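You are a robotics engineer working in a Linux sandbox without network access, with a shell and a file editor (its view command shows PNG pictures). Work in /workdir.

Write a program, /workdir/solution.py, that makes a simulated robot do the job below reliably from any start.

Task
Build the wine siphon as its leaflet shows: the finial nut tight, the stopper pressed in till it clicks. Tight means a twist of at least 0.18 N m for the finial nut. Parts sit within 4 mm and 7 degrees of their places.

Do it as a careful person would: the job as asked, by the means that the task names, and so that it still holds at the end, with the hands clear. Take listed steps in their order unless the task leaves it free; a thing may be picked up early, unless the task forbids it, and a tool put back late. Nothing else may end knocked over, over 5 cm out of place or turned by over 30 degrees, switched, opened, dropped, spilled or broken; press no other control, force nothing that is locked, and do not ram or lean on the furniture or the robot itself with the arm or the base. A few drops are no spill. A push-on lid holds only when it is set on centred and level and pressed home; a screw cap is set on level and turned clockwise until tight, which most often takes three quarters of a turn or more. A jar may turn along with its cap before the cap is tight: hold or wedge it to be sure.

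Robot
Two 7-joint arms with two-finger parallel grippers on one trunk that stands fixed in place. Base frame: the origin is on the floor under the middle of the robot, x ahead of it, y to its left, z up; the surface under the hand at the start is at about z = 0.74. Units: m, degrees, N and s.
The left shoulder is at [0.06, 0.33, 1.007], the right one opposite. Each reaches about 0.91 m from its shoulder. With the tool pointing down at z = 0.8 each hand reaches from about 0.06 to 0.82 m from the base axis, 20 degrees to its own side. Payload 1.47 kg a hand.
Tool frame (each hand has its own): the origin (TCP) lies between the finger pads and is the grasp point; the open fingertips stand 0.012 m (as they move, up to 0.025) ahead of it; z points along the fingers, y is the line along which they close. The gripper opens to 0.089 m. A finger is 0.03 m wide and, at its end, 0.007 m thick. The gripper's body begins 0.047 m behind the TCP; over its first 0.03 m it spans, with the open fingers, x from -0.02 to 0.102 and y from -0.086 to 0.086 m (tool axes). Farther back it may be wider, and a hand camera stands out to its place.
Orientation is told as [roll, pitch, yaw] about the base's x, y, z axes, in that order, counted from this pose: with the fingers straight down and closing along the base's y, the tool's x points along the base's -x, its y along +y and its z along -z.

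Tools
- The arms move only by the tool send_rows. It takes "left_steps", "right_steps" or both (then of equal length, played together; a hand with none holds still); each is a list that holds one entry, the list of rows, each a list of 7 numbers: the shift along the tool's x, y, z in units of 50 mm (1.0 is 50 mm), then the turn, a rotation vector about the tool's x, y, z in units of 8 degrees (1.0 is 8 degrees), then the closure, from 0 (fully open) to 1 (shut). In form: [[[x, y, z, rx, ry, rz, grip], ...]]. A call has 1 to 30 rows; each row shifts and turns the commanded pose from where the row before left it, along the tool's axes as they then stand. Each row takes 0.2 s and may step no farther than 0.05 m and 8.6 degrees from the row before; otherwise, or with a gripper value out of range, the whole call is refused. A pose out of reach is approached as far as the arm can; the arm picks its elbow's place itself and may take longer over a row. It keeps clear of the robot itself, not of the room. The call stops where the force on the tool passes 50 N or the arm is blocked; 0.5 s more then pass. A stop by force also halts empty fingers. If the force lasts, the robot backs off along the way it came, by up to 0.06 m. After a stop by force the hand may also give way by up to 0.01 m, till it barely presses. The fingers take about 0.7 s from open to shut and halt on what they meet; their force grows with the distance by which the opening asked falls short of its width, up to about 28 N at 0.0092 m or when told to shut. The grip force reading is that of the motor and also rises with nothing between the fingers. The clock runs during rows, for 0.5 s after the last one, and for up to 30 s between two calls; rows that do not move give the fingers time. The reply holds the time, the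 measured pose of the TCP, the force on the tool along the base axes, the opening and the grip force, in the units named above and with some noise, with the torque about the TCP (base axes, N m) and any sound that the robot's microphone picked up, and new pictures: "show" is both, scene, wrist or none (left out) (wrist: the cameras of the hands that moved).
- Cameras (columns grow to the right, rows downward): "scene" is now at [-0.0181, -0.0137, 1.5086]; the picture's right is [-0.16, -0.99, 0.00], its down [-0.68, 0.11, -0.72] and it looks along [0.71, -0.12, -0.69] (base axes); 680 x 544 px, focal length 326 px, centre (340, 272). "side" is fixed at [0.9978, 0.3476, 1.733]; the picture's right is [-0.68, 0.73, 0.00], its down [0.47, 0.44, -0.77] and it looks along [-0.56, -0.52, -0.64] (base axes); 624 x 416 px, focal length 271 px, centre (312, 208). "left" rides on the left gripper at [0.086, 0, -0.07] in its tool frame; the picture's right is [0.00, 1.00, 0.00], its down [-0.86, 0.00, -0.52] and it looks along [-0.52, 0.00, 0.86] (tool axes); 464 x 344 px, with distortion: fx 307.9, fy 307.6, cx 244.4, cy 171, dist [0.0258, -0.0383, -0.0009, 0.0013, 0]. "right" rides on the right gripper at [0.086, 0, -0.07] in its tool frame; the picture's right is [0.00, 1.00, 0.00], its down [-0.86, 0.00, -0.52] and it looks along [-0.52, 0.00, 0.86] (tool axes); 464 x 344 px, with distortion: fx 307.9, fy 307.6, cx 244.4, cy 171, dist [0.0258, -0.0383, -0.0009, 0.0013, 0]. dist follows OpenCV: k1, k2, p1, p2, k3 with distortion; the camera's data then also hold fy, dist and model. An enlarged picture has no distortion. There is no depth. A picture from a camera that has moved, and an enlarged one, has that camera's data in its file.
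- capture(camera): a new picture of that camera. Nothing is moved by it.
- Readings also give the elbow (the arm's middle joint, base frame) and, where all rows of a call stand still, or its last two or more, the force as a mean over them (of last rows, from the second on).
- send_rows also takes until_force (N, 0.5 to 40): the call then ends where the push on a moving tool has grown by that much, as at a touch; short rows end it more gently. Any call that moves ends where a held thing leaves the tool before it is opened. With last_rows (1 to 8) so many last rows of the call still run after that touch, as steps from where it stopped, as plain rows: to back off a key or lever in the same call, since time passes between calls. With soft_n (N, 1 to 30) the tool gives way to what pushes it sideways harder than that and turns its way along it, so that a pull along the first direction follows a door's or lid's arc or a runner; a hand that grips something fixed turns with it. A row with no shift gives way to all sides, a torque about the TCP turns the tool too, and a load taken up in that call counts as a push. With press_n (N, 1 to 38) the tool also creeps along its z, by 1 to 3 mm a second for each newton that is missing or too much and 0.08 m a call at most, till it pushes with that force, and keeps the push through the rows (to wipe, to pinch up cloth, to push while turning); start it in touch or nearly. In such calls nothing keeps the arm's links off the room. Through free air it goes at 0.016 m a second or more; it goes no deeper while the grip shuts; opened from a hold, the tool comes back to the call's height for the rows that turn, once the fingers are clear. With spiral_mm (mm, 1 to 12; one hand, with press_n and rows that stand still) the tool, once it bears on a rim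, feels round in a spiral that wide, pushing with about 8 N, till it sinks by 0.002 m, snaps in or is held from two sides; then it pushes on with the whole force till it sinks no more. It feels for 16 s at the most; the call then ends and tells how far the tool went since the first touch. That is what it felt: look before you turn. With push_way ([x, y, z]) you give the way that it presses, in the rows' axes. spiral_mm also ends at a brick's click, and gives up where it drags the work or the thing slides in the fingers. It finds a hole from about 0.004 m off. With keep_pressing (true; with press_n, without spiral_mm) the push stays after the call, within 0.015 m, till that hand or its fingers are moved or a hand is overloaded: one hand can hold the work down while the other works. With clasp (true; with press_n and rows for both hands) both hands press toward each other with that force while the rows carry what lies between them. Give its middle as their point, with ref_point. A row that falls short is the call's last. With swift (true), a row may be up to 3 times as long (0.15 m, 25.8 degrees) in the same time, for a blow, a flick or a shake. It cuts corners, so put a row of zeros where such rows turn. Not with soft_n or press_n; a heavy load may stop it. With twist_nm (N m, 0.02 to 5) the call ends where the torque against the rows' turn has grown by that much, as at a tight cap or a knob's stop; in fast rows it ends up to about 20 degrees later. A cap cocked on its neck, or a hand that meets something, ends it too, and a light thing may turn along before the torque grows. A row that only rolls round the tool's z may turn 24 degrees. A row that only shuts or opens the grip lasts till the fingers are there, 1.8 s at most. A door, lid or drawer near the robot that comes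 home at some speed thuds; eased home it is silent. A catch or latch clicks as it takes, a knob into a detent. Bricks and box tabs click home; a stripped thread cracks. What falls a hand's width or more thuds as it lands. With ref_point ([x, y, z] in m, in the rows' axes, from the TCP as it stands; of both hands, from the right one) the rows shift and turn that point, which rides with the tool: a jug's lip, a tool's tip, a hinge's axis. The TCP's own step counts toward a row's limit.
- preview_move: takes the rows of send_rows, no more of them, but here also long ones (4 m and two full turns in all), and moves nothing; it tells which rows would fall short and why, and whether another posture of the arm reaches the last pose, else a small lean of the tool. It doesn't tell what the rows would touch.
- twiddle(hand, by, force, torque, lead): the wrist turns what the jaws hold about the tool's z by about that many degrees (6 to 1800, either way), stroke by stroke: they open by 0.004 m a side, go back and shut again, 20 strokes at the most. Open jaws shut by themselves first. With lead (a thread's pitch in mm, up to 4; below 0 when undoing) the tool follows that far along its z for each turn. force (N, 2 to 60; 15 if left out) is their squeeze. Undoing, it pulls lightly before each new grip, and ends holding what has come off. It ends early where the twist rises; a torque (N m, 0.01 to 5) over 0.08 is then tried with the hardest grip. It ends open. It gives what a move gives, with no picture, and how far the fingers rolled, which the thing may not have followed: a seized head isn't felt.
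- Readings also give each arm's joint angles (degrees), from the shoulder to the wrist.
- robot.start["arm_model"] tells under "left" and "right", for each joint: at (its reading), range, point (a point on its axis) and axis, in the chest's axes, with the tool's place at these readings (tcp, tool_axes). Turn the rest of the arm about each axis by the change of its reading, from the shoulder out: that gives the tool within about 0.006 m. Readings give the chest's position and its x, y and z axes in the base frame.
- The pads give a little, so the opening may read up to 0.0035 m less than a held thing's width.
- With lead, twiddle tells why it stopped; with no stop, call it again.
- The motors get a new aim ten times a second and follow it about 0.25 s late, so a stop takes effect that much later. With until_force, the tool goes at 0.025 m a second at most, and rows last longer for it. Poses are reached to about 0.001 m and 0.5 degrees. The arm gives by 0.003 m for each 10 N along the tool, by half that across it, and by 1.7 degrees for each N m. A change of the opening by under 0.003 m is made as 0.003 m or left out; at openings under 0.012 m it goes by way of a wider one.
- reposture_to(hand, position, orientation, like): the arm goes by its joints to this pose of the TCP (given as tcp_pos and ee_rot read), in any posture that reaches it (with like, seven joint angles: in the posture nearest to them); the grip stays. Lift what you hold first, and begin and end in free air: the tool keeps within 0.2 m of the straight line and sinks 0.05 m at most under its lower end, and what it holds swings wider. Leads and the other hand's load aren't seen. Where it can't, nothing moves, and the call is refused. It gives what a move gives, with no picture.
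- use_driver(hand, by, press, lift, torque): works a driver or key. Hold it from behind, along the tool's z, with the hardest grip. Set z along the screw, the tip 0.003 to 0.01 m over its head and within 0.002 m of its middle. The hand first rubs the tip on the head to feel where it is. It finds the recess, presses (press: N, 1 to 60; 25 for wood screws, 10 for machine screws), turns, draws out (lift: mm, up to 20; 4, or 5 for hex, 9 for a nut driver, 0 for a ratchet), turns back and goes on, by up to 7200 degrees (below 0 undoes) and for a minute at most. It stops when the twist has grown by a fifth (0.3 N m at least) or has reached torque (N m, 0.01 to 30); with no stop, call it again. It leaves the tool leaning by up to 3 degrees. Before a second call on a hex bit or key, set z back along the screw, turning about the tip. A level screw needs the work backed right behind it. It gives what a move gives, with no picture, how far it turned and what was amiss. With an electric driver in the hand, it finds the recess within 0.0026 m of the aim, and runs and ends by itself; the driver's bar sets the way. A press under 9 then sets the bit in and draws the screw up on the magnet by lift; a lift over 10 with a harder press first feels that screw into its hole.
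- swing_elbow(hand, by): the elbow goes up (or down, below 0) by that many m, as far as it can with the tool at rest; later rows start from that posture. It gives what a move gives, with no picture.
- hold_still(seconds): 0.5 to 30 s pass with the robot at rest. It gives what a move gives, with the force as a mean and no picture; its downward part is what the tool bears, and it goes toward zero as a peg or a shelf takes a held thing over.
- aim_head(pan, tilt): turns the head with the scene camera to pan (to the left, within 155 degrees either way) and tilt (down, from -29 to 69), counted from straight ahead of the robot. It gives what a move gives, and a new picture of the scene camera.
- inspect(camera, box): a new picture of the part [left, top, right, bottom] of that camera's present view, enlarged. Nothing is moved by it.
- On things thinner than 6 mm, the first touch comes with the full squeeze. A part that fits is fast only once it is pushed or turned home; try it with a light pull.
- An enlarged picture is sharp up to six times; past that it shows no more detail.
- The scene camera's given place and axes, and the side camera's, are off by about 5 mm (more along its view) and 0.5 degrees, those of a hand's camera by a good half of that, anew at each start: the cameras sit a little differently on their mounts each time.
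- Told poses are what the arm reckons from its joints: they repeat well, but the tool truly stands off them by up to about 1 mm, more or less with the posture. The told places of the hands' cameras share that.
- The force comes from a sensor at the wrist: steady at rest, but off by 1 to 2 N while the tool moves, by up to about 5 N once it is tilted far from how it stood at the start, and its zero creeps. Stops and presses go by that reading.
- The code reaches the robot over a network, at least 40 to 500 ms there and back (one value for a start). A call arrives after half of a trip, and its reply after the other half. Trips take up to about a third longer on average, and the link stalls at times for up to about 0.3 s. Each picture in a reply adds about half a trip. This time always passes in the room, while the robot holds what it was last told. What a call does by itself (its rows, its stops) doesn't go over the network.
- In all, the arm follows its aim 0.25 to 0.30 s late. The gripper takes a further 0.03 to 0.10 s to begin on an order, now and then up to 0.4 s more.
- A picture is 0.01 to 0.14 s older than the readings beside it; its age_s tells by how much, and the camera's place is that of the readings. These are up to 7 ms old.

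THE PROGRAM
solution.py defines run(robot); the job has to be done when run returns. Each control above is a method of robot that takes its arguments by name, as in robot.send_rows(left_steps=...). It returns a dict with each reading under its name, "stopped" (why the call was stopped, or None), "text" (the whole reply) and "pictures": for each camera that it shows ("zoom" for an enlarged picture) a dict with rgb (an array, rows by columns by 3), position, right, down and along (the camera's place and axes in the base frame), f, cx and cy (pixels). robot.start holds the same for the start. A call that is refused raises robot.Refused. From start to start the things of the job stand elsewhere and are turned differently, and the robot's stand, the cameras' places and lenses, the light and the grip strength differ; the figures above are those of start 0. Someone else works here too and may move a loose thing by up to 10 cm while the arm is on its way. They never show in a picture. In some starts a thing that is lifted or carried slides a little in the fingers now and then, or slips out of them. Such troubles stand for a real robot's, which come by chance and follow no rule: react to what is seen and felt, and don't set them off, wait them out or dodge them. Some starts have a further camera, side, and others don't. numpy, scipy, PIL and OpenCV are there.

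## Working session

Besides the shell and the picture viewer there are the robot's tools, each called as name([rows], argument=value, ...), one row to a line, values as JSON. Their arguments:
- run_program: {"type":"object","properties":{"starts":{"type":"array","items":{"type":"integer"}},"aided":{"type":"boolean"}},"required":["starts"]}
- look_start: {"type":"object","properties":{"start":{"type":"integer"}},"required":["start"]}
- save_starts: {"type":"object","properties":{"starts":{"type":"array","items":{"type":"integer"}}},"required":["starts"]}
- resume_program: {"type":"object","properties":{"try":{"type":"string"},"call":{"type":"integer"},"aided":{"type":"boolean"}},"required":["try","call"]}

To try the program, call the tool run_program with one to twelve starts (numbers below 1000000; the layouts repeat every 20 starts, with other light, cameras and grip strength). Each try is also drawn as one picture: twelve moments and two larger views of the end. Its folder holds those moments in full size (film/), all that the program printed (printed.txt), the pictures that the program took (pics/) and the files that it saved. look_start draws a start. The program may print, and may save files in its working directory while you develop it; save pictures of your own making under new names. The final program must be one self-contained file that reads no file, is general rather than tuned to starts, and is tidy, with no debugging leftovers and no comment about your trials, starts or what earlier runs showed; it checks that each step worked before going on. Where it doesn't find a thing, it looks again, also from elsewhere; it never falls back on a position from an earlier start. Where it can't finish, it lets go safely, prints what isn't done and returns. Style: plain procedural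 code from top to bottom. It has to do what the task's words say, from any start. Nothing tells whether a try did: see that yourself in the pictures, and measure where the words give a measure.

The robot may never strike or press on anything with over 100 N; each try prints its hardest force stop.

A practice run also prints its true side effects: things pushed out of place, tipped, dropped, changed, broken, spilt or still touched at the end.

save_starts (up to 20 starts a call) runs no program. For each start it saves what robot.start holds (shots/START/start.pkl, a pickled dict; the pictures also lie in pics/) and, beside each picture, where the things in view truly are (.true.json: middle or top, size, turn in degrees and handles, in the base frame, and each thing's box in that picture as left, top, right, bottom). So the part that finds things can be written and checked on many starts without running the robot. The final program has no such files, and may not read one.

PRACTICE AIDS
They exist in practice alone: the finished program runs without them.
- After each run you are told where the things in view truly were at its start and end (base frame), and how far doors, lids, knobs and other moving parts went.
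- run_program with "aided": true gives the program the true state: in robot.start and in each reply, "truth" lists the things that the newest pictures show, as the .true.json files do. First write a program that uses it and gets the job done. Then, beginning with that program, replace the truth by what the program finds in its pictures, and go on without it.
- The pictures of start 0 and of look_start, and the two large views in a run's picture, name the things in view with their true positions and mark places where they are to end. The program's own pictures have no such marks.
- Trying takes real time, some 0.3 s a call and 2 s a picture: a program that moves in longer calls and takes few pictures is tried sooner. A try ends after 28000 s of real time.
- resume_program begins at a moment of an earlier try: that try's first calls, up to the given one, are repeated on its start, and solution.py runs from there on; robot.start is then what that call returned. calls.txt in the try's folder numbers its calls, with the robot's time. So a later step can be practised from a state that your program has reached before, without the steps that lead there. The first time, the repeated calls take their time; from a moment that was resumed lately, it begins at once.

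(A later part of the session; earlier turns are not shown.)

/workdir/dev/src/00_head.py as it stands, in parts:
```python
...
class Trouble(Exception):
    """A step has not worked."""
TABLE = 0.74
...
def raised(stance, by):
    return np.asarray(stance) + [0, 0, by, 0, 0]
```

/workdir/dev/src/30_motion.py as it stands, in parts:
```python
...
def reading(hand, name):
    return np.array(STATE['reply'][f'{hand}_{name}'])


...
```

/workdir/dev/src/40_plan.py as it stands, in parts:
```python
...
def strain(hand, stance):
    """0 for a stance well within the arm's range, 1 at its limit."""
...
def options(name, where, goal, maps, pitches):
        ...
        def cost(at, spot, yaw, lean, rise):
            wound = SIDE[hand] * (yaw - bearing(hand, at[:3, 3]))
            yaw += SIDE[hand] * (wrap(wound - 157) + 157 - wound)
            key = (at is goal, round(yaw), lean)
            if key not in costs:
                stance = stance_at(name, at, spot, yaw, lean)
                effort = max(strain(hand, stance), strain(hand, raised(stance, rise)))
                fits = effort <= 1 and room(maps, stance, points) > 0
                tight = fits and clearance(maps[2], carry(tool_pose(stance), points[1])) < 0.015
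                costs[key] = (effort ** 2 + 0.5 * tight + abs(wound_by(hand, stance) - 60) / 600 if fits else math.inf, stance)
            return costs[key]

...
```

```bash
cd /workdir/dev; cat src/50_steps.py; cat hooks.py; cat build.py; cat lg.py
```

```text
# ---------------------------------------------------------------- looking around

def look(hand):
    rows, columns = STATE['robot'].start['pictures'][hand]['rgb'].shape[:2]
    picture = STATE['robot'].inspect(camera=hand, box=[0, 0, columns, rows])['pictures']['zoom']
    tool = measured_pose(hand)
    if ARMS[hand]['holds']:
        PLACES[ARMS[hand]['holds']] = tool @ ARMS[hand]['held']
    return view_of(picture, hand, tool, float(reading(hand, 'finger_gap')))


def lookout(hand, x, y, z):
    side = SIDE[hand]
    return np.array([x, y, z, side * max(0, side * bearing(hand, [x, y, z]) + 25), 0])


def travel(hand, goal):
    """Takes the hand, with what it holds, over everything to a stance."""
    arm = ARMS[hand]
    points = [*hand_points(float(reading(hand, 'finger_gap'))), *hand_points(WIDEST * (1 - arm['grip']))]
    if arm['holds']:
        points.append(carry(arm['held'], SHAPES[arm['holds']][0][:, 0]))
    way = route(hand, arm['stance'], goal, height_map(arm['holds']), np.vstack(points))
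    if way is None:
        raise Trouble(f'the {hand} hand finds no way to {np.round(goal, 3)}')
    if arm['holds'] and way[0, 2] > arm['stance'][2] + 0.005:
        move(hand, way[0], pace=0.01)
    move(hand, way, pace=0.02 if arm['holds'] else 0.03)


def park(hand):
    """Takes the hand to its own side, high over the table, with the arm in its usual posture."""
    goal = lookout(hand, 0.33, 0.42 * SIDE[hand], TABLE + 0.32)
    if abs(ARMS[hand]['stance'] - goal).max() < 0.01:
        return
    if 'foreign' in STATE:
        travel(hand, goal)
    else:
        move(hand, raised(ARMS[hand]['stance'], max(0.001, goal[2] - ARMS[hand]['stance'][2])))
        move(hand, [*goal[:3], goal[3] + 360 * round((ARMS[hand]['stance'][3] - goal[3]) / 360), 0])
    if abs(reading(hand, 'joint angles') - POSTURE).max() > 35:
        note('reposture', hand, reading(hand, 'joint angles'))
        call('reposture_to', hand=hand, position=goal[:3].tolist(), orientation=[0, 0, goal[3]], like=POSTURE)
        adopt_measured(hand)
        move(hand, goal)


def overview(spots):
    """Pictures of the table from these spots of either hand."""
    views = {hand: [] for hand in SIDE}
    for hand, side in SIDE.items():
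        ARMS[hand]['grip'] = 0.0
        park(hand)
    for hand, side in SIDE.items():
        for x, y, height in spots:
            goal = lookout(hand, x, y * side, TABLE + height)
            move(hand, [raised(ARMS[hand]['stance'], max(0, goal[2] - ARMS[hand]['stance'][2])), goal])
            views[hand].append(look(hand))
        park(hand)
        if not PLACES:
            calibrate(hand, views[hand])
    return views['left'] + views['right']


def survey():
    """Finds the foot, the holder and the loose parts, and what else is in the way."""
    views = overview(LOOKOUTS[0])
    spare = list(LOOKOUTS[1:])
    for name in ('foot', 'holder', 'cork', 'arm', 'cup', 'leaf', 'dish', 'nut'):
        if name == 'holder':
            PLACES.update(IN_HOLDER, holder=pose())
            RIDERS['holder'] += IN_HOLDER
        while not find(name, views):
            if not spare:
                raise Trouble(f'the {name} is not to be seen')
            views += overview(spare.pop(0))
        if name == 'foot':
            STATE['wood'] = wood_tint(views)
    for hand in SIDE:
        calibrate_depth(hand, views)
    STATE['foreign'], STATE['free'] = foreign_heights(views)


def search(name, hand, views=()):
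    """Finds a thing anew: in the views at hand, then from over its last place, then all over the table."""
    last = PLACES[name][:3, 3]
    near = np.linalg.norm(CELLS - last[:2], axis=2) < 0.14
    if views and find(name, views, near, 0.5):
        return
    views = []
    for back in (0.0, 0.08):
        reach = last[:2] - shoulder(hand)[:2]
        spot = last[:2] - reach / np.linalg.norm(reach) * max(back, np.linalg.norm(reach) - 0.58 + back)
        goal = lookout(hand, *spot, TABLE + 0.28)
        if ARMS[hand]['holds']:
            goal[2:] = goal[2] + 0.06, *ARMS[hand]['stance'][3:]
        else:
            ARMS[hand]['grip'] = 0.0
        travel(hand, goal)
        views.append(look(hand))
        if find(name, views, near, 0.45):
            return
    if not ARMS[hand]['holds']:
        for spots in LOOKOUTS:
            views += overview(spots)
            if find(name, views, STATE['free']):
                return
    raise Trouble(f'the {name} is not to be seen')


def refit(name, views, spread, about=(0, 0, 0), axes=np.eye(3)):
    """Measures a thing near its recorded place, turning it about a point of its own. Gives its pose and the share."""
    others = [mesh[1] for mesh in scenery(name, *RIDERS.get(name, ()))]
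    where, share = fit(views, with_riders(name), PLACES[name], spread, others, pose(carry(PLACES[name], about), axes))
    note('refit', name, round(share, 2), ((carry(where, about) - carry(PLACES[name], about)) * 1000).round(1), Rotation.from_matrix(where[:3, :3] @ PLACES[name][:3, :3].T).as_rotvec(degrees=True).round(1))
    return where, share


def still_there(name, hand, view):
    """Updates the place of a thing on the table from a view. If it is gone from there, it is searched for."""
    keyed = PERIODS.get(name, 0) or not upright(PLACES[name])
    radius = abs(SHAPES[name][1]).max()
    where, share = refit(name, [view], (3, 3, 0, 0, 0, bool(keyed) * 0.25 / radius), grip_point(name) if name in GRIPS else (0, 0, 0))
    if share < SEEN:
        search(name, hand, [view])
        return False
    record(name, where)
    return True


# ---------------------------------------------------------------- taking a part and setting it down

def settle(hand, stance, pace=0.01):
    """Brings the hand exactly to a stance nearby. Gives the offset that its aim needs for that."""
    offset = np.zeros(5)
    for _ in range(4):
        move(hand, stance + offset, pace)
        error = stance_error(hand, stance)
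        if np.linalg.norm(error[:2]) < 0.0005:
            break
        offset += error * [1, 1, 0, 0, 0]
    return offset


def choose(name, goal, pitches):
    """The best way to move a part to goal that the arm can follow, with that hand made ready."""
    maps = height_map(name)
    for hand, grasp, release, spot in options(name, PLACES[name], goal, maps, pitches)[:40]:
        held = np.linalg.inv(tool_pose(grasp)) @ PLACES[name]
        points = np.vstack(hand_points(GRIPS[name][4] / 1000))
        there = route(hand, ARMS[hand]['stance'], grasp, maps, points)
        onward = route(hand, grasp, raised(release, SEATS[name][2] / 1000 + 0.015), maps,
                       np.vstack([points, carry(held, SHAPES[name][0][:, 0])]))
        if there is not None and onward is not None:
            park('left' if hand == 'right' else 'right')
            if in_reach(hand, np.vstack([there, onward, release])):
                note('plan', name, hand, grasp.round(3), release.round(3), (spot * 1000).round(1))
                return hand, grasp, release, spot
    return None


def holding(hand, name):
    return abs(reading(hand, 'finger_gap') - GRIPS[name][3] / 1000) < 0.004


def take(name, hand, grasp, spot):
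    """Looks at a part from above and from close by, and grips it. Tells whether it was still where planned."""
    arm = ARMS[hand]
    planned = PLACES[name]
    in_holder = name in RIDERS['holder']
    hover = top_over_pads(name, planned, grasp) + 0.012
    arm['grip'] = 1 - GRIPS[name][4] / 1000 / WIDEST
    stance, views = grasp, []
    for rise in (0.06, 0):
        while rise > 0.02 and strain(hand, raised(stance, hover + rise)) > 1:
            rise -= 0.01
        if views:
            move(hand, raised(stance, hover + rise), pace=0.02)
        else:
            travel(hand, raised(stance, hover + rise))
        views.append(look(hand))
        if in_holder or planned[2, 3] > TABLE + 0.015:
            if not still_there('holder' if in_holder else 'foot', hand, views[-1]):
                return False
            where, share = refit(name, views, (0.7, 0.7, 0, 0.2, 0.2, name in PERIODS), grip_point(name))
            PLACES[name] = where if share > SEEN else PLACES[name]
        elif not still_there(name, hand, views[-1]):
            return False
        turned = wrap(facing(PLACES[name]) - facing(planned))
        stance = stance_at(name, PLACES[name], spot, grasp[3] + turned, grasp[4])
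        if np.linalg.norm(stance[:2] - grasp[:2]) > 0.012 or abs(turned) > 15:
            return False
    offset = settle(hand, raised(stance, hover))
    for limit in (4, 5):
        if not follow(hand, raised(stance + offset, -0.0006), pace=0.004, until_force=limit):
            break
    short = -stance_error(hand, stance)[2]
    if short > 0.002:
        raise Trouble(f'the fingers touched something on their way to the {name}')
    if ARMS[hand]['stance'][2] > stance[2] + 0.0001:
        move(hand, raised(ARMS[hand]['stance'], 0.001))
    gap = set_grip(hand, 0)
    note('gripped', name, gap, (stance_error(hand, stance) * [1000, 1000, 1000, 1, 1]).round(1), reading(hand, 'wrist_force'))
    if not holding(hand, name):
        raise Trouble(f'the fingers closed to {gap * 1000:.0f} mm on the {name}')
    held = pose(axes=tool_pose(stance)[:3, :3].T @ level(PLACES[name])[:3, :3])
    middle = carry(np.linalg.inv(measured_pose(hand)) @ PLACES[name], grip_point(name))
    held[:3, 3] = middle * [1, 0, 1] - carry(held, grip_point(name))
    arm.update(holds=name, held=held, taken=held)
    for riders in RIDERS.values():
        riders[:] = [part for part in riders if part != name]
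    return True


def measure_held(hand, view):
    """Updates how the part sits in the fingers, where it may have slid."""
    arm = ARMS[hand]
    name = arm['holds']
    if not holding(hand, name):
        raise Trouble(f'the {name} has left the fingers')
    PLACES[name] = view['tool'] @ arm['taken']
    fits = [refit(name, [view], spread, grip_point(name), view['tool'][:3, :3])
            for spread in ((0.4, 0.3, 0.4, 0.5, 1, 0.5), (2, 0.5, 4, 1.5, 7, 1.5))]
    slid = fits[1][1] > fits[0][1] + 0.06
    PLACES[name], share = fits[slid]
    if share < 0.25:
        raise Trouble(f'the {name} does not show in the fingers')
    arm['held'] = np.linalg.inv(view['tool']) @ PLACES[name]
    if slid:
        arm['taken'] = arm['held']
    if slid: note('SLID')


def aligned(hand, near, goal):
    """The stance near a planned one that puts what the hand holds at goal."""
    name, held = ARMS[hand]['holds'], ARMS[hand]['held']
    up = held[:3, :3] @ goal[2, :3]
    stance = np.array([0, 0, 0, near[3], math.degrees(math.atan2(-up[0], -up[2]))])
    if name in PERIODS:
        stance[3] += wrap(facing(goal) - facing(tool_pose(stance) @ held), PERIODS[name])
    stance[:3] = goal[:3, 3] - (tool_pose(stance) @ held)[:3, 3]
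    return stance


def seat_of(name):
    parent, mouth, depth, _ = SEATS[name]
    return pose(carry(PLACES[parent], np.array(mouth) / 1000) - [0, 0, depth / 1000],
                turn(z=facing(PLACES['foot']) + SEAT_YAWS.get(name, 0)))


def lower(hand, stance, depth, push):
    """Lowers what the hand holds by feel, giving way sideways. Tells how far it stays above the stance."""
    calm, aim = reading(hand, 'wrist_force'), raised(stance, -0.0015)
    for limit in (3, 3.5, (3.5 + push) / 2, max(push, 3.5)):
        stopped = follow(hand, [[*aim[:2], *ARMS[hand]['stance'][2:]], aim], pace=0.002, until_force=limit)
        short, force = -stance_error(hand, stance)[2], reading(hand, 'wrist_force') - calm
        note('lower', limit, bool(stopped), round(short * 1000, 1), force.round(1))
        if stopped and 'as much as was asked' not in stopped:
            raise Trouble(f'the {hand} hand was stopped: {stopped}')
        if not stopped or short < 0.0015 or (short > depth - 0.001 and limit > 3):
            break
        aim[:2] += np.clip(force[:2] * 0.0004, -0.001, 0.001)
    return short


def insert(hand, name, release):
    """Carries the held part over its seat, lines both up in the picture and lowers it in."""
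    parent, mouth, depth, push = SEATS[name]
    depth /= 1000
    for attempt in range(5):
        views = []
        for rise in (0.05, 0.01):
            stance = aligned(hand, release, seat_of(name))
            while rise > 0.02 and strain(hand, raised(stance, depth + rise)) > 1:
                rise -= 0.01
            if views or np.linalg.norm(stance[:2] - ARMS[hand]['stance'][:2]) < 0.01:
                move(hand, raised(stance, depth + rise), pace=0.01)
            else:
                travel(hand, raised(stance, depth + rise))
            views.append(look(hand))
            measure_held(hand, views[-1])
            if not still_there('foot', hand, views[-1]):
                break
            if parent != 'foot':
                where, share = refit(parent, views, (1, 1, 0, 0.3, 0.3, parent in PERIODS), np.array(mouth) / 1000)
                PLACES[parent] = where if share > 0.3 else PLACES[parent]
        else:
            stance = aligned(hand, release, seat_of(name))
            stance[:2] += RANDOM.normal(size=2) * 0.0003 * attempt
            stance += settle(hand, raised(stance, depth + 0.004))
            note('insert', name)
            short = lower(hand, stance, depth, push)
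            if short < max(0.0022, 0.12 * depth):
                return
            move(hand, raised(ARMS[hand]['stance'], depth + 0.01 - short), pace=0.005)
    raise Trouble(f'the {name} does not go into its place')


def let_go(hand, rise=0.03):
    """Opens the fingers a little and lifts them straight up, clear of what they held."""
    arm = ARMS[hand]
    name, arm['holds'] = arm['holds'], None
    PLACES[name] = measured_pose(hand) @ arm['held']
    set_grip(hand, GRIPS[name][4] / 1000)
    move(hand, raised(arm['stance'], top_over_pads(name, PLACES[name], arm['stance']) + rise), pace=0.01)


def put_on_table(hand, release, goal):
    name = ARMS[hand]['holds']
    travel(hand, raised(release, 0.02))
    measure_held(hand, look(hand))
    stance = aligned(hand, release, goal)
    move(hand, raised(stance, 0.008), pace=0.01)
    lower(hand, stance, 0, 3)
    let_go(hand)
    PLACES[name] = goal
    still_there(name, hand, look(hand))


def free_spots(name):
    """Bare spots on the table, the nearest to the part and to the robot first."""
    clear = STATE['free'] & (height_map(name)[0] <= 0)
    clear = cv2.distanceTransform(clear.astype(np.uint8), cv2.DIST_L2, 5)[::15, ::15] * CELL > 0.04
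    spots = CELLS[::15, ::15][clear]
    return spots[np.argsort(np.linalg.norm(spots - PLACES[name][:2, 3], axis=1) + 1.5 * spots[:, 0])]


def stand_up(name):
    """Stands a lying part on a bare spot. Where it lies awkwardly, it is first laid down at a better heading."""
    leans = (35, -55, 45, -45)
    spots = free_spots(name)[:60:4]
    for spot in spots:
        goal = pose([*spot, TABLE])
        plan = choose(name, goal, leans)
        if plan:
            break
    else:
        maps = height_map(name)
        for spot, yaw in itertools.product(spots, range(0, 360, 30)):
            goal = pose([*spot, TABLE], turn(z=yaw)) @ RESTS[name][0]
            ways = options(name, goal, pose([*spot, TABLE]), maps, leans)
            plan = ways and max(strain(ways[0][0], stance) for stance in ways[0][1:3]) < 0.6 and choose(name, goal, (0, 15, -15))
            if plan:
                break
        else:
            raise Trouble(f'there is no way to stand the {name} up')
    hand, grasp, release, spot = plan
    if take(name, hand, grasp, spot):
        put_on_table(hand, release, goal)


def screw(hand):
    """Turns the nut that the hand holds on the stud until it is tight."""
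    start, rolled = ARMS[hand]['stance'].copy(), 0
    for _ in range(8):
        reply = call('twiddle', hand=hand, by=540, lead=1.0, torque=0.26)
        rolled += reply['fingers rolled']
        ARMS[hand]['grip'] = 1 - float(reading(hand, 'finger_gap')) / WIDEST
        adopt_measured(hand)
        note('twiddle', rolled, reply['stopped'], ((ARMS[hand]['stance'] - start) * [1000, 1000, 1000, 1, 1]).round(1))
        if 'torque asked for' in (reply['stopped'] or ''):
            ARMS[hand]['held'] = np.linalg.inv(measured_pose(hand)) @ pose([0, 0, -THREAD]) @ seat_of('nut')
            return True
        move(hand, raised(start, -min(rolled / 360000, THREAD)), pace=0.002)
    return False


def press(hand):
    """Pushes straight down, a millimetre at a time, until the stopper clicks."""
    calm, start = reading(hand, 'wrist_force'), stance_of(measured_pose(hand), ARMS[hand]['stance'][3])
    clicked = False
    for _ in range(25):
        stopped = follow(hand, raised(ARMS[hand]['stance'], -0.001) + stance_error(hand, start) * [0.7, 0.7, 0, 0, 0], pace=0.001)
        force = reading(hand, 'wrist_force') - calm
        clicked = bool(STATE['reply'].get('heard'))
        note('press', force.round(1), (stance_error(hand, start) * [1000, 1000, 1000, 1, 1]).round(1), STATE['reply'].get('heard'))
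        if clicked or stopped or force[2] > 33 or stance_error(hand, start)[2] > 0.005:
            break
    move(hand, stance_of(measured_pose(hand), start[3]), pace=0.002)
    return clicked


def sits(name, view):
    """Measures a part that was let go, and tells whether it sits in its place."""
    seat = seat_of(name)
    if name == 'nut':
        seat[2, 3] -= THREAD
    tilt = 0.7 if 'nut' in RIDERS['foot'] or name not in ('arm', 'leaf') else 7
    keyed = 3 * (name in PERIODS)
    PLACES[name] = seat @ pose(axes=turn(z=0 if name != 'post' else 90 * round(wrap(facing(PLACES[name]) - facing(seat)) / 90)))
    fits = [refit(name, [view], spread) for spread in ((1, 1, 0.2, tilt, tilt, keyed), (1.5, 1.5, 5, tilt + 3, tilt + 3, keyed))]
    PLACES[name], share = fits[fits[1][1] > fits[0][1] + 0.06]
    off = PLACES[name][:3, 3] - seat[:3, 3]
    lean = angle_between(PLACES[name][:3, 2], [0, 0, 1])
    note('sits', name, round(share, 2), (off * 1000).round(1), round(lean, 1), round(wrap(facing(PLACES[name]) - facing(seat), PERIODS.get(name, 1)), 1))
    return share > 0.3 and np.linalg.norm(off[:2]) < 0.0035 and abs(off[2]) < 0.004 and lean < 6 + 2 * tilt


def add_part(name):
    """One try at a step of the leaflet. Tells whether the part is in its place afterwards."""
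    if not upright(PLACES[name]):
        stand_up(name)
        return False
    plan = choose(name, seat_of(name), (0,) if name == 'nut' else (0, 12, -12, 22, -22, 32, -32))
    if not plan:
        raise Trouble(f'no hand can take the {name} to its place')
    hand, grasp, release, spot = plan
    if not take(name, hand, grasp, spot):
        return False
    insert(hand, name, release)
    fast = screw(hand) if name == 'nut' else press(hand) if name == 'stopper' else True
    let_go(hand)
    view = look(hand)
    if not (sits(name, view) and fast):
        return False
    RIDERS['foot'].append(name)
    if name == 'nut':
        sits('arm', view), sits('leaf', view)
    return True


def run(robot):
    STATE.update(robot=robot, reply=robot.start)
    for hand in SIDE:
        ARMS[hand] = dict(grip=0.0, mount=pose(), holds=None)
        adopt_measured(hand)
    survey()
    for name in SEATS:
        for _ in range(6):
            if add_part(name):
                break
        else:
            raise Trouble(f'the {name} is not in its place')
    for hand in SIDE:
        park(hand)


# ================================================================ development hooks
import time as _time, traceback as _tb, pickle as _pk
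np.set_printoptions(suppress=True, linewidth=250)
_LOG = open('log.txt', 'w'); _N = dict(look=0, t0=_time.time())
_NAMES={'copper drip dish':'dish','stoneware tasting cup':'cup','square iron post':'post','ring arm':'arm','iron vine leaf':'leaf','cork ring':'cork','siphon flask':'flask','ice tube':'tube','finial nut':'nut','tube stopper':'stopper','parts holder':'holder','siphon foot':'foot'}
_TRUTH = {}; _T = {}
def _mid(name, where):
    v = SHAPES[name][1].reshape(-1, 3); return carry(where, (v.min(0) + v.max(0)) / 2)
def note(*a):
    _LOG.write(f"{STATE['reply']['time']:6.1f} L{_N['look']} " + ' '.join(map(str, a)) + '\n'); _LOG.flush()
def _take_truth(r):
    for t in r.get('truth') or []:
        if t['name'] in _NAMES: _TRUTH[_NAMES[t['name']]] = t
class _Robot:
    def __init__(self, robot): self._r = robot; self.start = robot.start; self.Refused = robot.Refused
    def __getattr__(self, k):
        def f(**kw):
            t0 = _time.time(); r = getattr(self._r, k)(**kw); _take_truth(r); _T[k] = _T.get(k, 0) + _time.time() - t0
            if r.get('stopped') and 'as much as was asked' not in r['stopped']: note('STOP', k, r['stopped'])
            if r.get('heard'): note('HEARD', r['heard'])
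            for key in r:
                if 'out of reach' in key: note('REACH', key)
            return r
        return f
_look, _refit, _run = look, refit, run
def look(hand):
    v = _look(hand); _N['look'] += 1; v['n'] = _N['look']; v['draw'] = cv2.resize(v['rgb'], None, fx=1.5, fy=1.5, interpolation=cv2.INTER_CUBIC)
    cv2.putText(v['draw'], f"L{v['n']} {hand[0]}", (4, 22), 0, 0.7, (255, 255, 0), 2); cv2.imwrite(f"v{v['n']:03d}.jpg", v['draw'][..., ::-1])
    _pk.dump(dict(view={k: v[k] for k in ('camera', 'f', 'centre', 'rgb', 'tool', 'fingers')}, places=dict(PLACES), riders={k: list(x) for k, x in RIDERS.items()}, truth=dict(_TRUTH), hand=hand, holds=ARMS[hand]['holds'], gap=float(reading(hand, 'finger_gap'))), open(f"v{v['n']:03d}.pkl", 'wb'))
    return v
def refit(name, views, *a, **k):
    where, share = _refit(name, views, *a, **k); v = views[-1]
    if name in _TRUTH and STATE['robot'].start.get('truth'): note('      true err', name, ((_mid(name, where) - _TRUTH[name]['centre']) * 1000).round(1), 'tilt', round(angle_between(where[:3, 2], [0, 0, 1]), 1), _TRUTH[name]['tilt'])
    try:
        px, n, _ = expected_edges(v, placed(SHAPES[name], where), pose(where[:3, 3]), [m[1] for m in scenery(name)], True)
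        m, s, _ = edge_misses(v, px, n, 2)
        for p, mm, ss in zip(px, m, s):
            x, y = np.round((p + 0.5) * 1.5 - 0.5).astype(int); cv2.circle(v['draw'], (int(x), int(y)), 1, (0, 255, 0) if abs(mm) < 1 and ss > 3 else (255, 0, 255), -1)
        cv2.imwrite(f"v{v['n']:03d}.jpg", v['draw'][..., ::-1])
    except Exception: pass
    return where, share
def run(robot):
    try: _run(_Robot(robot))
    except Exception: note(_tb.format_exc()); print('CRASH', _tb.format_exc()[-300:])
    note('END real', round(_time.time() - _N['t0']), {k: round(v) for k, v in _T.items()}, 'cpu', round(_time.process_time()))
import glob,sys,re
src=''.join(open(f).read() for f in sorted(glob.glob('/workdir/dev/src/*.py')))
if 'final' in sys.argv:
    src=re.sub(r"^ *if [^\n]*:\n *note\([^\n]*\n(?! {8,}\S)",'',src,flags=re.M) if False else src
    src=re.sub(r"^ *(if [^\n]*: )?note\([^\n]*\n",'',src,flags=re.M)
else: src+=open('/workdir/dev/hooks.py').read()
compile(src,'s','exec'); open('/workdir/solution.py','w').write(src); print(len(src.splitlines()),'lines')
import sys,re
# compact log: lg.py run [fromLook] [toLook] [-v]
d=sys.argv[1]; a=[int(x) for x in sys.argv[2:] if x.isdigit()]; lo=a[0] if a else 0; hi=a[1] if len(a)>1 else 999; out=[]
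for l in open(f'/workdir/runs/{d}/log.txt'):
    m=re.match(r'\s*[\d.]+ L(\d+) (.*)',l)
    if not m:
        if 'Error' in l or 'Trouble' in l: out.append(l.strip())
        continue
    if not lo<=int(m[1])<=hi: continue
    t=re.sub(r'\s+',' ',m[2]).replace('[ ','[').replace(' ]',']').replace('-0. ','0 ').replace('0. ','0 ')
    if t.startswith(' true err'):
        if '-v' in sys.argv: out[-1]+=' TRUE'+t[t.index('['):]
    elif t.startswith('refit') and '-v' not in sys.argv: continue
    else: out.append(f'L{m[1]} {t}'[:200])
print('\n'.join(out))
```

```bash
cd /workdir/dev; python3 - <<'E'
import re
p='src/50_steps.py'; s=open(p).read()
s=s.replace("""calm, aim = reading(hand, 'wrist_force'), raised(stance, -0.0015)""","""calm, aim = reading(hand, 'wrist_force'), raised(stance, -0.006)""")
s=s.replace("""            if short < max(0.0022, 0.12 * depth):
                return""","""            if -0.005 < short < max(0.0022, 0.12 * depth):
                return""")
s=s.replace("""        if 'torque asked for' in (reply['stopped'] or ''):""","""        if 'nothing' in (reply['stopped'] or ''):
            raise Trouble('the nut has left the stud')
        if 'torque asked for' in (reply['stopped'] or ''):""")
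open(p,'w').write(s)
p='src/40_plan.py'; s=open(p).read()
s=s.replace("""                effort = max(strain(hand, stance), strain(hand, raised(stance, rise)))
""","""                stroke = [0, 0, 0, 100 * (name == 'nut' and at is goal and at[2, 3] > TABLE + 0.1), 0]
                effort = max(strain(hand, stance - stroke), strain(hand, raised(stance, rise)))
""")
open(p,'w').write(s)
E
python3 build.py; ls /workdir/runs | tail -5
```

```text
1340 lines
013_start28
013_start29
013_start30
014_start2
015_start2
```

run_program(starts=[2,21], aided=true)

```text
start 2: the program ran to its end; ended at 765 s after 297 calls; force stops 0; side effects: none; picture: runs/016_start2/film.png
truly, at the start (base frame, m): copper drip dish middle [0.354, 0.126, 0.747], turned 99.0 degrees; stoneware tasting cup middle [0.424, 0.245, 0.764], turned 48.0 degrees; square iron post middle [0.51, 0.129, 0.813], turned -95.0 degrees; ring arm middle [0.403, -0.231, 0.746], turned 96.0 degrees; iron vine leaf middle [0.389, -0.059, 0.746], turned 163.0 degrees; cork ring middle [0.454, -0.498, 0.749], turned 151.0 degrees; siphon flask middle [0.524, 0.303, 0.823], turned 85.0 degrees; ice tube middle [0.517, 0.223, 0.786], turned 85.0 degrees; finial nut middle [0.508, -0.378, 0.753], turned -90.0 degrees; tube stopper middle [0.514, 0.176, 0.757], turned 85.0 degrees; parts holder middle [0.517, 0.221, 0.768], turned -95.0 degrees; siphon foot middle [0.53, -0.09, 0.768], turned -90.0 degrees; tap leaflet middle [0.711, 0.13, 0.873], turned 90.0 degrees; siphon leaflet middle [0.707, -0.348, 0.873], turned -88.0 degrees
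truly, at the end (base frame, m): copper drip dish middle [0.53, -0.05, 0.763], turned 99.0 degrees; stoneware tasting cup middle [0.529, -0.051, 0.784], turned 48.0 degrees; square iron post middle [0.53, -0.139, 0.824], turned -90.0 degrees; ring arm middle [0.53, -0.084, 0.863], turned -90.0 degrees; iron vine leaf middle [0.529, -0.164, 0.876], turned -90.0 degrees; cork ring middle [0.53, -0.05, 0.87], turned -165.0 degrees; siphon flask middle [0.53, -0.05, 0.906], turned 75.0 degrees; ice tube middle [0.528, -0.05, 0.954], turned 46.0 degrees; finial nut middle [0.53, -0.138, 0.899], turned -102.0 degrees; tube stopper middle [0.528, -0.049, 0.998], turned 44.0 degrees; parts holder middle [0.517, 0.221, 0.768], turned -95.0 degrees; basket pin middle [0.585, -0.62, 0.769], turned 90.0 degrees; siphon leaflet middle [0.707, -0.348, 0.873], turned -88.0 degrees

start 21: the program ran to its end; ended at 321 s after 135 calls; force stops 0; side effects: none; picture: runs/016_start21/film.png
truly, at the start (base frame, m): copper drip dish middle [0.387, 0.002, 0.747], turned 103.0 degrees; stoneware tasting cup middle [0.384, 0.266, 0.764], turned -7.0 degrees; square iron post middle [0.555, 0.157, 0.813], turned -88.0 degrees; ring arm middle [0.578, -0.22, 0.746], turned -100.0 degrees; iron vine leaf middle [0.422, -0.166, 0.746], turned -92.0 degrees; cork ring middle [0.436, -0.497, 0.749], turned 156.0 degrees; siphon flask middle [0.55, 0.332, 0.823], turned 92.0 degrees; ice tube middle [0.552, 0.252, 0.786], turned 92.0 degrees; finial nut middle [0.629, -0.352, 0.753], turned 172.0 degrees; tube stopper middle [0.554, 0.205, 0.757], turned 92.0 degrees; parts holder middle [0.553, 0.249, 0.768], turned -88.0 degrees; tap leaflet middle [0.711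, 0.23, 0.873], turned 90.0 degrees; siphon foot middle [0.53, 0.01, 0.768], turned -90.0 degrees; siphon leaflet middle [0.781, -0.24, 0.873], turned -88.0 degrees
truly, at the end (base frame, m): copper drip dish middle [0.531, 0.05, 0.763], turned 103.0 degrees; stoneware tasting cup middle [0.531, 0.05, 0.784], turned -7.0 degrees; square iron post middle [0.53, -0.039, 0.824], turned -90.0 degrees; ring arm middle [0.53, 0.017, 0.861], turned -90.0 degrees; iron vine leaf middle [0.531, -0.064, 0.874], turned -90.0 degrees; cork ring middle [0.436, -0.497, 0.749], turned 156.0 degrees; siphon flask middle [0.55, 0.332, 0.823], turned 92.0 degrees; ice tube middle [0.552, 0.252, 0.786], turned 92.0 degrees; finial nut middle [0.629, -0.352, 0.753], turned 172.0 degrees; tube stopper middle [0.554, 0.205, 0.757], turned 92.0 degrees; siphon foot middle [0.53, 0.01, 0.768], turned -90.0 degrees; siphon leaflet middle [0.781, -0.24, 0.873], turned -88.0 degrees; tap leaflet middle [0.711, 0.23, 0.873], turned 90.0 degrees; parts holder middle [0.553, 0.249, 0.768], turned -88.0 degrees; basket pin middle [0.585, -0.57, 0.769], turned 90.0 degrees; pin block middle [0.585, -0.545, 0.751], turned 90.0 degrees
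CRASH 8, in run
    if add_part(name):
       ~~~~~~~~^^^^^^
  File "solution.py", line 1260, in add_part
    stand_up(name)
    ~~~~~~~~^^^^^^
  File "solution.py", line 1202, in stand_up
    raise Trouble(f'there is no way to stand the {name} up')
<run_path>.Trouble: there is no way to stand the nut up
```

```bash
cd /workdir; python3 dev/lg.py 016_start2; echo; python3 dev/lg.py 016_start21
```

```text
L4 mount left 0.67 [0.3 1.1 0.6]
L8 mount right 0.73 [0.5 -0.3 -1.9]
L8 find foot [[1.13, 0.75], [0.79, 0.51], [0.76, 0.49]] [0.5305 -0.0897 0.74]
L8 find holder [[1.03, 0.69], [0.71, 0.37], [0.48, 0.24]] [0.517 0.2218 0.74]
L8 find cork [[1.44, 0.8], [0.89, 0.5], [0.69, 0.37]] [0.4533 -0.4988 0.74]
L8 find arm [[1.18, 0.75], [0.88, 0.55], [0.88, 0.55]] [0.3971 -0.1775 0.74]
L8 find cup [[1.11, 0.61], [0.67, 0.38], [0.62, 0.37]] [0.4246 0.2459 0.74]
L8 find leaf [[1.06, 0.66], [0.56, 0.16], [0.31, 0.02]] [0.4131 -0.0657 0.74]
L8 find dish [[0.94, 0.56], [0.46, 0.21], [0.45, 0.23]] [0.354 0.1268 0.74]
L8 find nut [[0.96, 0.54], [0.79, 0.47], [0.75, 0.33]] [0.5069 -0.3968 0.7534]
L8 depth left [-6.2 -2.9 -2.9 -1.8 -1.4 -1.4 -0.9 -0.8 -0.6 -0.5 -0.2]
L8 depth right [-7. -4.7 -3.2 -2.9 -1.7 -1.7 -1.6 -1.4 -1.1 -1. -1.]
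L8 plan dish left [0.352 0.126 0.767 30 0.] [0.528 -0.051 0.783 29.862 0.] [-2.5 0 17.2]
L10 gripped dish 0.0571 [-0.2 0.5 -0.3 0 0.] [-0.3 0 0.]
L12 insert dish
L12 lower 3 True -0.1 [0 0.4 0.8]
L13 sits dish 0.88 [0 -0.3 0.] 0.2 -0.0
L13 plan cup left [0.425 0.246 0.792 45. 0.] [0.53 -0.049 0.812 44.956 0.] [0 0 10.1]
L15 gripped cup 0.0456 [-0.4 0.3 0.2 -0.2 0.] [-0.1 -0.2 0.1]
L17 insert cup
L17 lower 3 True 0.3 [-0.1 -0.1 1.]
L18 sits cup 0.74 [-0.1 -0.1 -0.] 0.6 -0.0
L18 plan post right [0.51 0.13 0.85 -94.441 0.] [0.53 -0.139 0.861 -90.02 0.] [0 0 13.5]
L20 gripped post 0.014 [-0.1 -0.2 1.7 -0.1 -0.] [0.3 0.3 -0.4]
L22 insert post
L22 lower 3 True 38.1 [0.1 -0.5 0.3]
L22 lower 3.5 True 37.4 [0.3 0.9 0.5]
L22 lower 6.75 True 0.6 [0 0.6 2.4]
L23 sits post 0.8 [-0.3 0 -0.] 0.4 -0.2
L23 plan arm right [0.401 -0.213 0.767 -264.183 0.] [0.529 -0.104 0.884 -90.048 0.] [-1. 0 20.4]
L25 gripped arm 0.012 [-0.5 0.4 -0.8 0 0.1] [0.3 0.4 0.3]
L27 insert arm
L27 lower 3 True -0.0 [0 -0.4 0.5]
L28 sits arm 0.81 [-0.6 0.5 -0.] 4.3 -0.1
L28 plan leaf left [0.412 -0.07 0.77 74.344 0.] [0.534 -0.14 0.899 179.956 0.] [-4. 0 21.5]
L30 gripped leaf 0.0241 [0.1 0 0.4 -0.1 0.1] [0.2 0.3 -0.1]
L32 insert leaf
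L32 lower 3 True 2.6 [-0.1 0.4 1.]
L32 lower 3.5 True 2.6 [0.2 0.7 1.7]
L32 lower 6.75 True 2.5 [-0.2 0.3 2.7]
L32 lower 10 False 1.3 [-0.3 -0.7 10.4]
L33 sits leaf 0.65 [-3.2 0.1 0.1] 12.7 0.1
L33 plan nut right [0.507 -0.367 0.772 -90.718 35.] [0.365 -0.428 0.77 -105. -55.] [2.5 0 21.4]
L35 gripped nut 0.0269 [-0.2 0.2 -0.5 -0.1 -0.2] [-0.1 0.1 0.6]
L36 lower 3 True 2.8 [-0.2 -0.4 1.]
L36 lower 3.5 True 2.8 [-0.2 -0.4 1.2]
L37 plan nut right [0.369 -0.414 0.771 -75. 0.] [0.529 -0.138 0.922 -44.703 0.] [0 0 11.7]
L39 gripped nut 0.0263 [-0.8 0 1. 0 0.1] [0.7 0.5 0.]
L41 insert nut
L41 lower 3 True -3.8 [-0.2 -0.4 0.7]
L41 twiddle 540.0 None [1.3 -0.1 -1.6 -179.8 0.]
L41 twiddle 1080.0 None [1.7 -1.5 -2.6 -180.6 0.1]
L41 twiddle 1620.0 None [1.5 -1.5 -3.3 -180 0.4]
L41 twiddle 2160.0 None [0.9 -1.6 -4.8 -179.8 -0.1]
L41 STOP twiddle the twist at the wrist rose to the torque asked for
L41 twiddle 2180.0 the twist at the wrist rose to the torque asked for [1.2 0.3 -4.3 -37.1 -0.2]
L42 sits nut 0.69 [-0.4 0.8 -0.] 0.4 -0.0
L42 sits arm 0.69 [0.1 -0.2 -0.] 0.3 0.1
L42 sits leaf 0.77 [-0.9 -0.2 0.] 0.0 -0.2
L42 plan cork right [0.452 -0.495 0.771 -75. 0.] [0.526 -0.046 0.892 -30.18 0.] [-4. 0 17.4]
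L44 gripped cork 0.058 [0.5 0.3 0.9 -0.3 -0.] [0.2 0.4 -0.2]
L46 insert cork
L46 lower 3 True -0.1 [-0.4 -0.1 0.7]
L47 sits cork 0.91 [0.6 0.1 -0.] 0.5 -0.0
L47 plan flask left [0.523 0.302 0.903 40.362 0.] [0.528 -0.048 0.986 29.888 0.] [0 0 13.1]
L49 gripped flask 0.0305 [0 0.1 2.3 -0.1 0.1] [-0.1 0.3 0.1]
L51 insert flask
L51 lower 3 True 0.1 [0.1 0.1 0.5]
L52 sits flask 0.75 [-0.3 -0.8 -0.] 0.4 -0.0
L52 plan tube left [0.518 0.225 0.844 40.22 12.] [0.531 -0.048 1.012 -0.007 12.] [6. 0 21.5]
L54 gripped tube 0.0316 [0.3 0.2 1.2 0.1 0.3] [0 0.3 0.2]
L56 insert tube
L56 lower 3 True 0.0 [0.2 0.3 0.8]
L57 sits tube 0.87 [0.2 -0.4 0.] 0.2 0.0
L57 plan stopper left [0.513 0.178 0.782 70.35 0.] [0.53 -0.048 1.024 29.961 0.] [0 0 19.]
L59 gripped stopper 0.0255 [-0.6 -0.8 0.7 -0.2 -0.] [-0.1 0.3 -0.1]
L61 insert stopper
L61 lower 3 True -0.4 [-0.1 0.3 1.]
L61 press [0.1 0 1.5] [-0.1 0 0.2 0 -0.1] None
L61 press [0 0 2.9] [-0.3 0 0.3 0 -0.1] None
L61 press [-0.1 0.1 4.2] [-0.8 0 0.5 0 -0.1] None
L61 press [0.1 0.2 5.4] [-0.1 -0.3 0.6 0 -0.1] None
L61 press [0.1 0.4 6.6] [0.2 -0.2 0.7 0 -0.2] None
L61 press [-0.3 0.7 7.6] [-0.6 -0.1 0.8 0 -0.2] None
L61 press [0.5 0.7 8.8] [-0.1 0.1 0.8 -0.1 -0.3] None
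L61 press [-0.1 0.8 8.8] [0.2 0.2 0.8 -0.1 -0.2] None
L61 press [-0.3 0.8 10.1] [0 0.2 0.9 -0.1 -0.2] None
L61 press [-0.3 0.8 11.2] [-0.4 0.2 1. -0.1 -0.3] None
L61 press [-0.5 0.9 12.6] [-1. 0 0.9 -0.1 -0.3] None
L61 press [0 1.2 13.5] [-0.2 0.2 1. -0.1 -0.3] None
L61 press [-0.2 1.1 14.5] [0.1 0.2 1.1 -0.1 -0.4] None
L61 press [-0.2 1.3 15.6] [0.1 0.1 1.2 -0.1 -0.4] None
L61 press [-0.1 1.2 16.9] [0 0.1 1.3 -0.1 -0.4] None
L61 press [-0.3 1.4 18.1] [-0.2 0.1 1.4 -0.1 -0.4] None
L61 press [-0.3 1.4 19.2] [-0.7 0.1 1.5 -0.1 -0.5] None
L61 HEARD snap
L61 press [-0.1 1.8 19.6] [-0.2 -0.3 2.5 -0.1 -0.5] snap
L62 sits stopper 0.88 [-1.3 -1. -0.1] 0.2 -0.0
L62 END real 958 {'send_rows': 622, 'inspect': 97, 'preview_move': 23, 'hold_still': 1, 'twiddle': 161} cpu 56

L4 mount left 0.71 [4. 0.1 6.5]
L8 mount right 0.67 [-2.1 2.1 -1.7]
L8 find foot [[1.18, 0.78], [0.82, 0.55], [0.77, 0.49]] [0.5306 0.0099 0.74]
L8 find holder [[1.0, 0.7], [0.66, 0.36], [0.38, 0.16]] [0.5521 0.2486 0.74]
L8 find cork [[1.42, 0.78], [0.87, 0.46], [0.85, 0.47]] [0.4357 -0.4971 0.74]
L8 find arm [[1.19, 0.69], [0.93, 0.54], [0.9, 0.52]] [0.5681 -0.2753 0.74]
L8 find cup [[1.11, 0.61], [0.73, 0.41], [0.54, 0.3]] [0.3838 0.2651 0.74]
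L8 find leaf [[1.07, 0.65], [0.63, 0.22], [0.36, 0.05]] [0.4229 -0.1424 0.74]
L8 find dish [[1.11, 0.64], [0.58, 0.14], [0.38, 0.1]] [0.3875 0.0011 0.74]
L8 find nut [[0.93, 0.58], [0.82, 0.47], [0.72, 0.42]] [0.6114 -0.3514 0.7534]
L8 depth left [-8.5 -1.3 -0.9 -0.9 -0.5 -0.5 0.1 0.5 0.6 0.6 1.4 1.4]
L8 depth right [-5.8 -5.1 -2.2 -2.1 -1.2 -0.8 -0.8 -0.4 -0.4 0.4 1. 2. 2.]
L8 plan dish right [0.385 0.002 0.767 -15. 0.] [0.528 0.051 0.783 -15.159 0.] [-2.5 0 17.2]
L10 gripped dish 0.0581 [0.3 0.1 -0.6 0.2 0.] [0.3 -0.1 0.4]
L12 insert dish
L12 lower 3 True -0.2 [-0.2 -0.5 1.]
L13 sits dish 0.86 [0.9 -0.2 0.] 0.2 0.0
L13 plan cup left [0.384 0.265 0.792 45. 0.] [0.531 0.05 0.812 44.643 0.] [0 0 10.1]
L15 gripped cup 0.0452 [-0.3 -0.5 1. 0.1 -0.2] [0.6 -0.4 -0.3]
L17 insert cup
L17 lower 3 True 1.0 [0 0 0.6]
L18 sits cup 0.73 [0.5 0.5 0.] 0.4 -0.0
L18 plan post left [0.555 0.156 0.85 91.932 0.] [0.531 -0.041 0.861 90.101 0.] [0 0 13.5]
L20 gripped post 0.014 [0.3 -0.1 1.2 0.1 -0.1] [0.7 -0.5 -0.2]
L22 insert post
L22 lower 3 True 0.9 [0.1 0.3 2.1]
L23 sits post 0.71 [0.2 0.1 0.] 0.1 -0.0
L23 plan arm right [0.575 -0.24 0.767 -100.731 0.] [0.53 -0.004 0.884 -89.884 0.] [-1. 0 20.4]
L25 gripped arm 0.0121 [-0.1 0 0.7 0.2 -0.1] [-0.1 0 0.7]
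L27 insert arm
L27 lower 3 True 1.2 [0 0.3 0.2]
L28 sits arm 0.81 [0 -0.2 0.] 3.9 -0.1
L28 plan leaf left [0.419 -0.142 0.77 -1.349 0.] [0.526 -0.04 0.899 -0.207 0.] [-4. 0 21.5]
L30 gripped leaf 0.0242 [-0.3 0.2 -0.1 0.2 -0.2] [0.8 -0.6 0.2]
L32 insert leaf
L32 lower 3 True 2.5 [0.2 0.2 1.2]
L32 lower 3.5 True 2.5 [0 0 1.5]
L32 lower 6.75 True 2.3 [-0.1 0.5 1.9]
L32 lower 10 True 1.9 [-0.3 0.6 2.6]
L33 sits leaf 0.72 [3.3 -0.3 0.1] 11.5 -0.7
L33 Traceback (most recent call last):
raise Trouble(f'there is no way to stand the {name} up')
<run_path>.Trouble: there is no way to stand the nut up
L33 END real 391 {'send_rows': 264, 'inspect': 52, 'preview_move': 18, 'hold_still': 1} cpu 57
```

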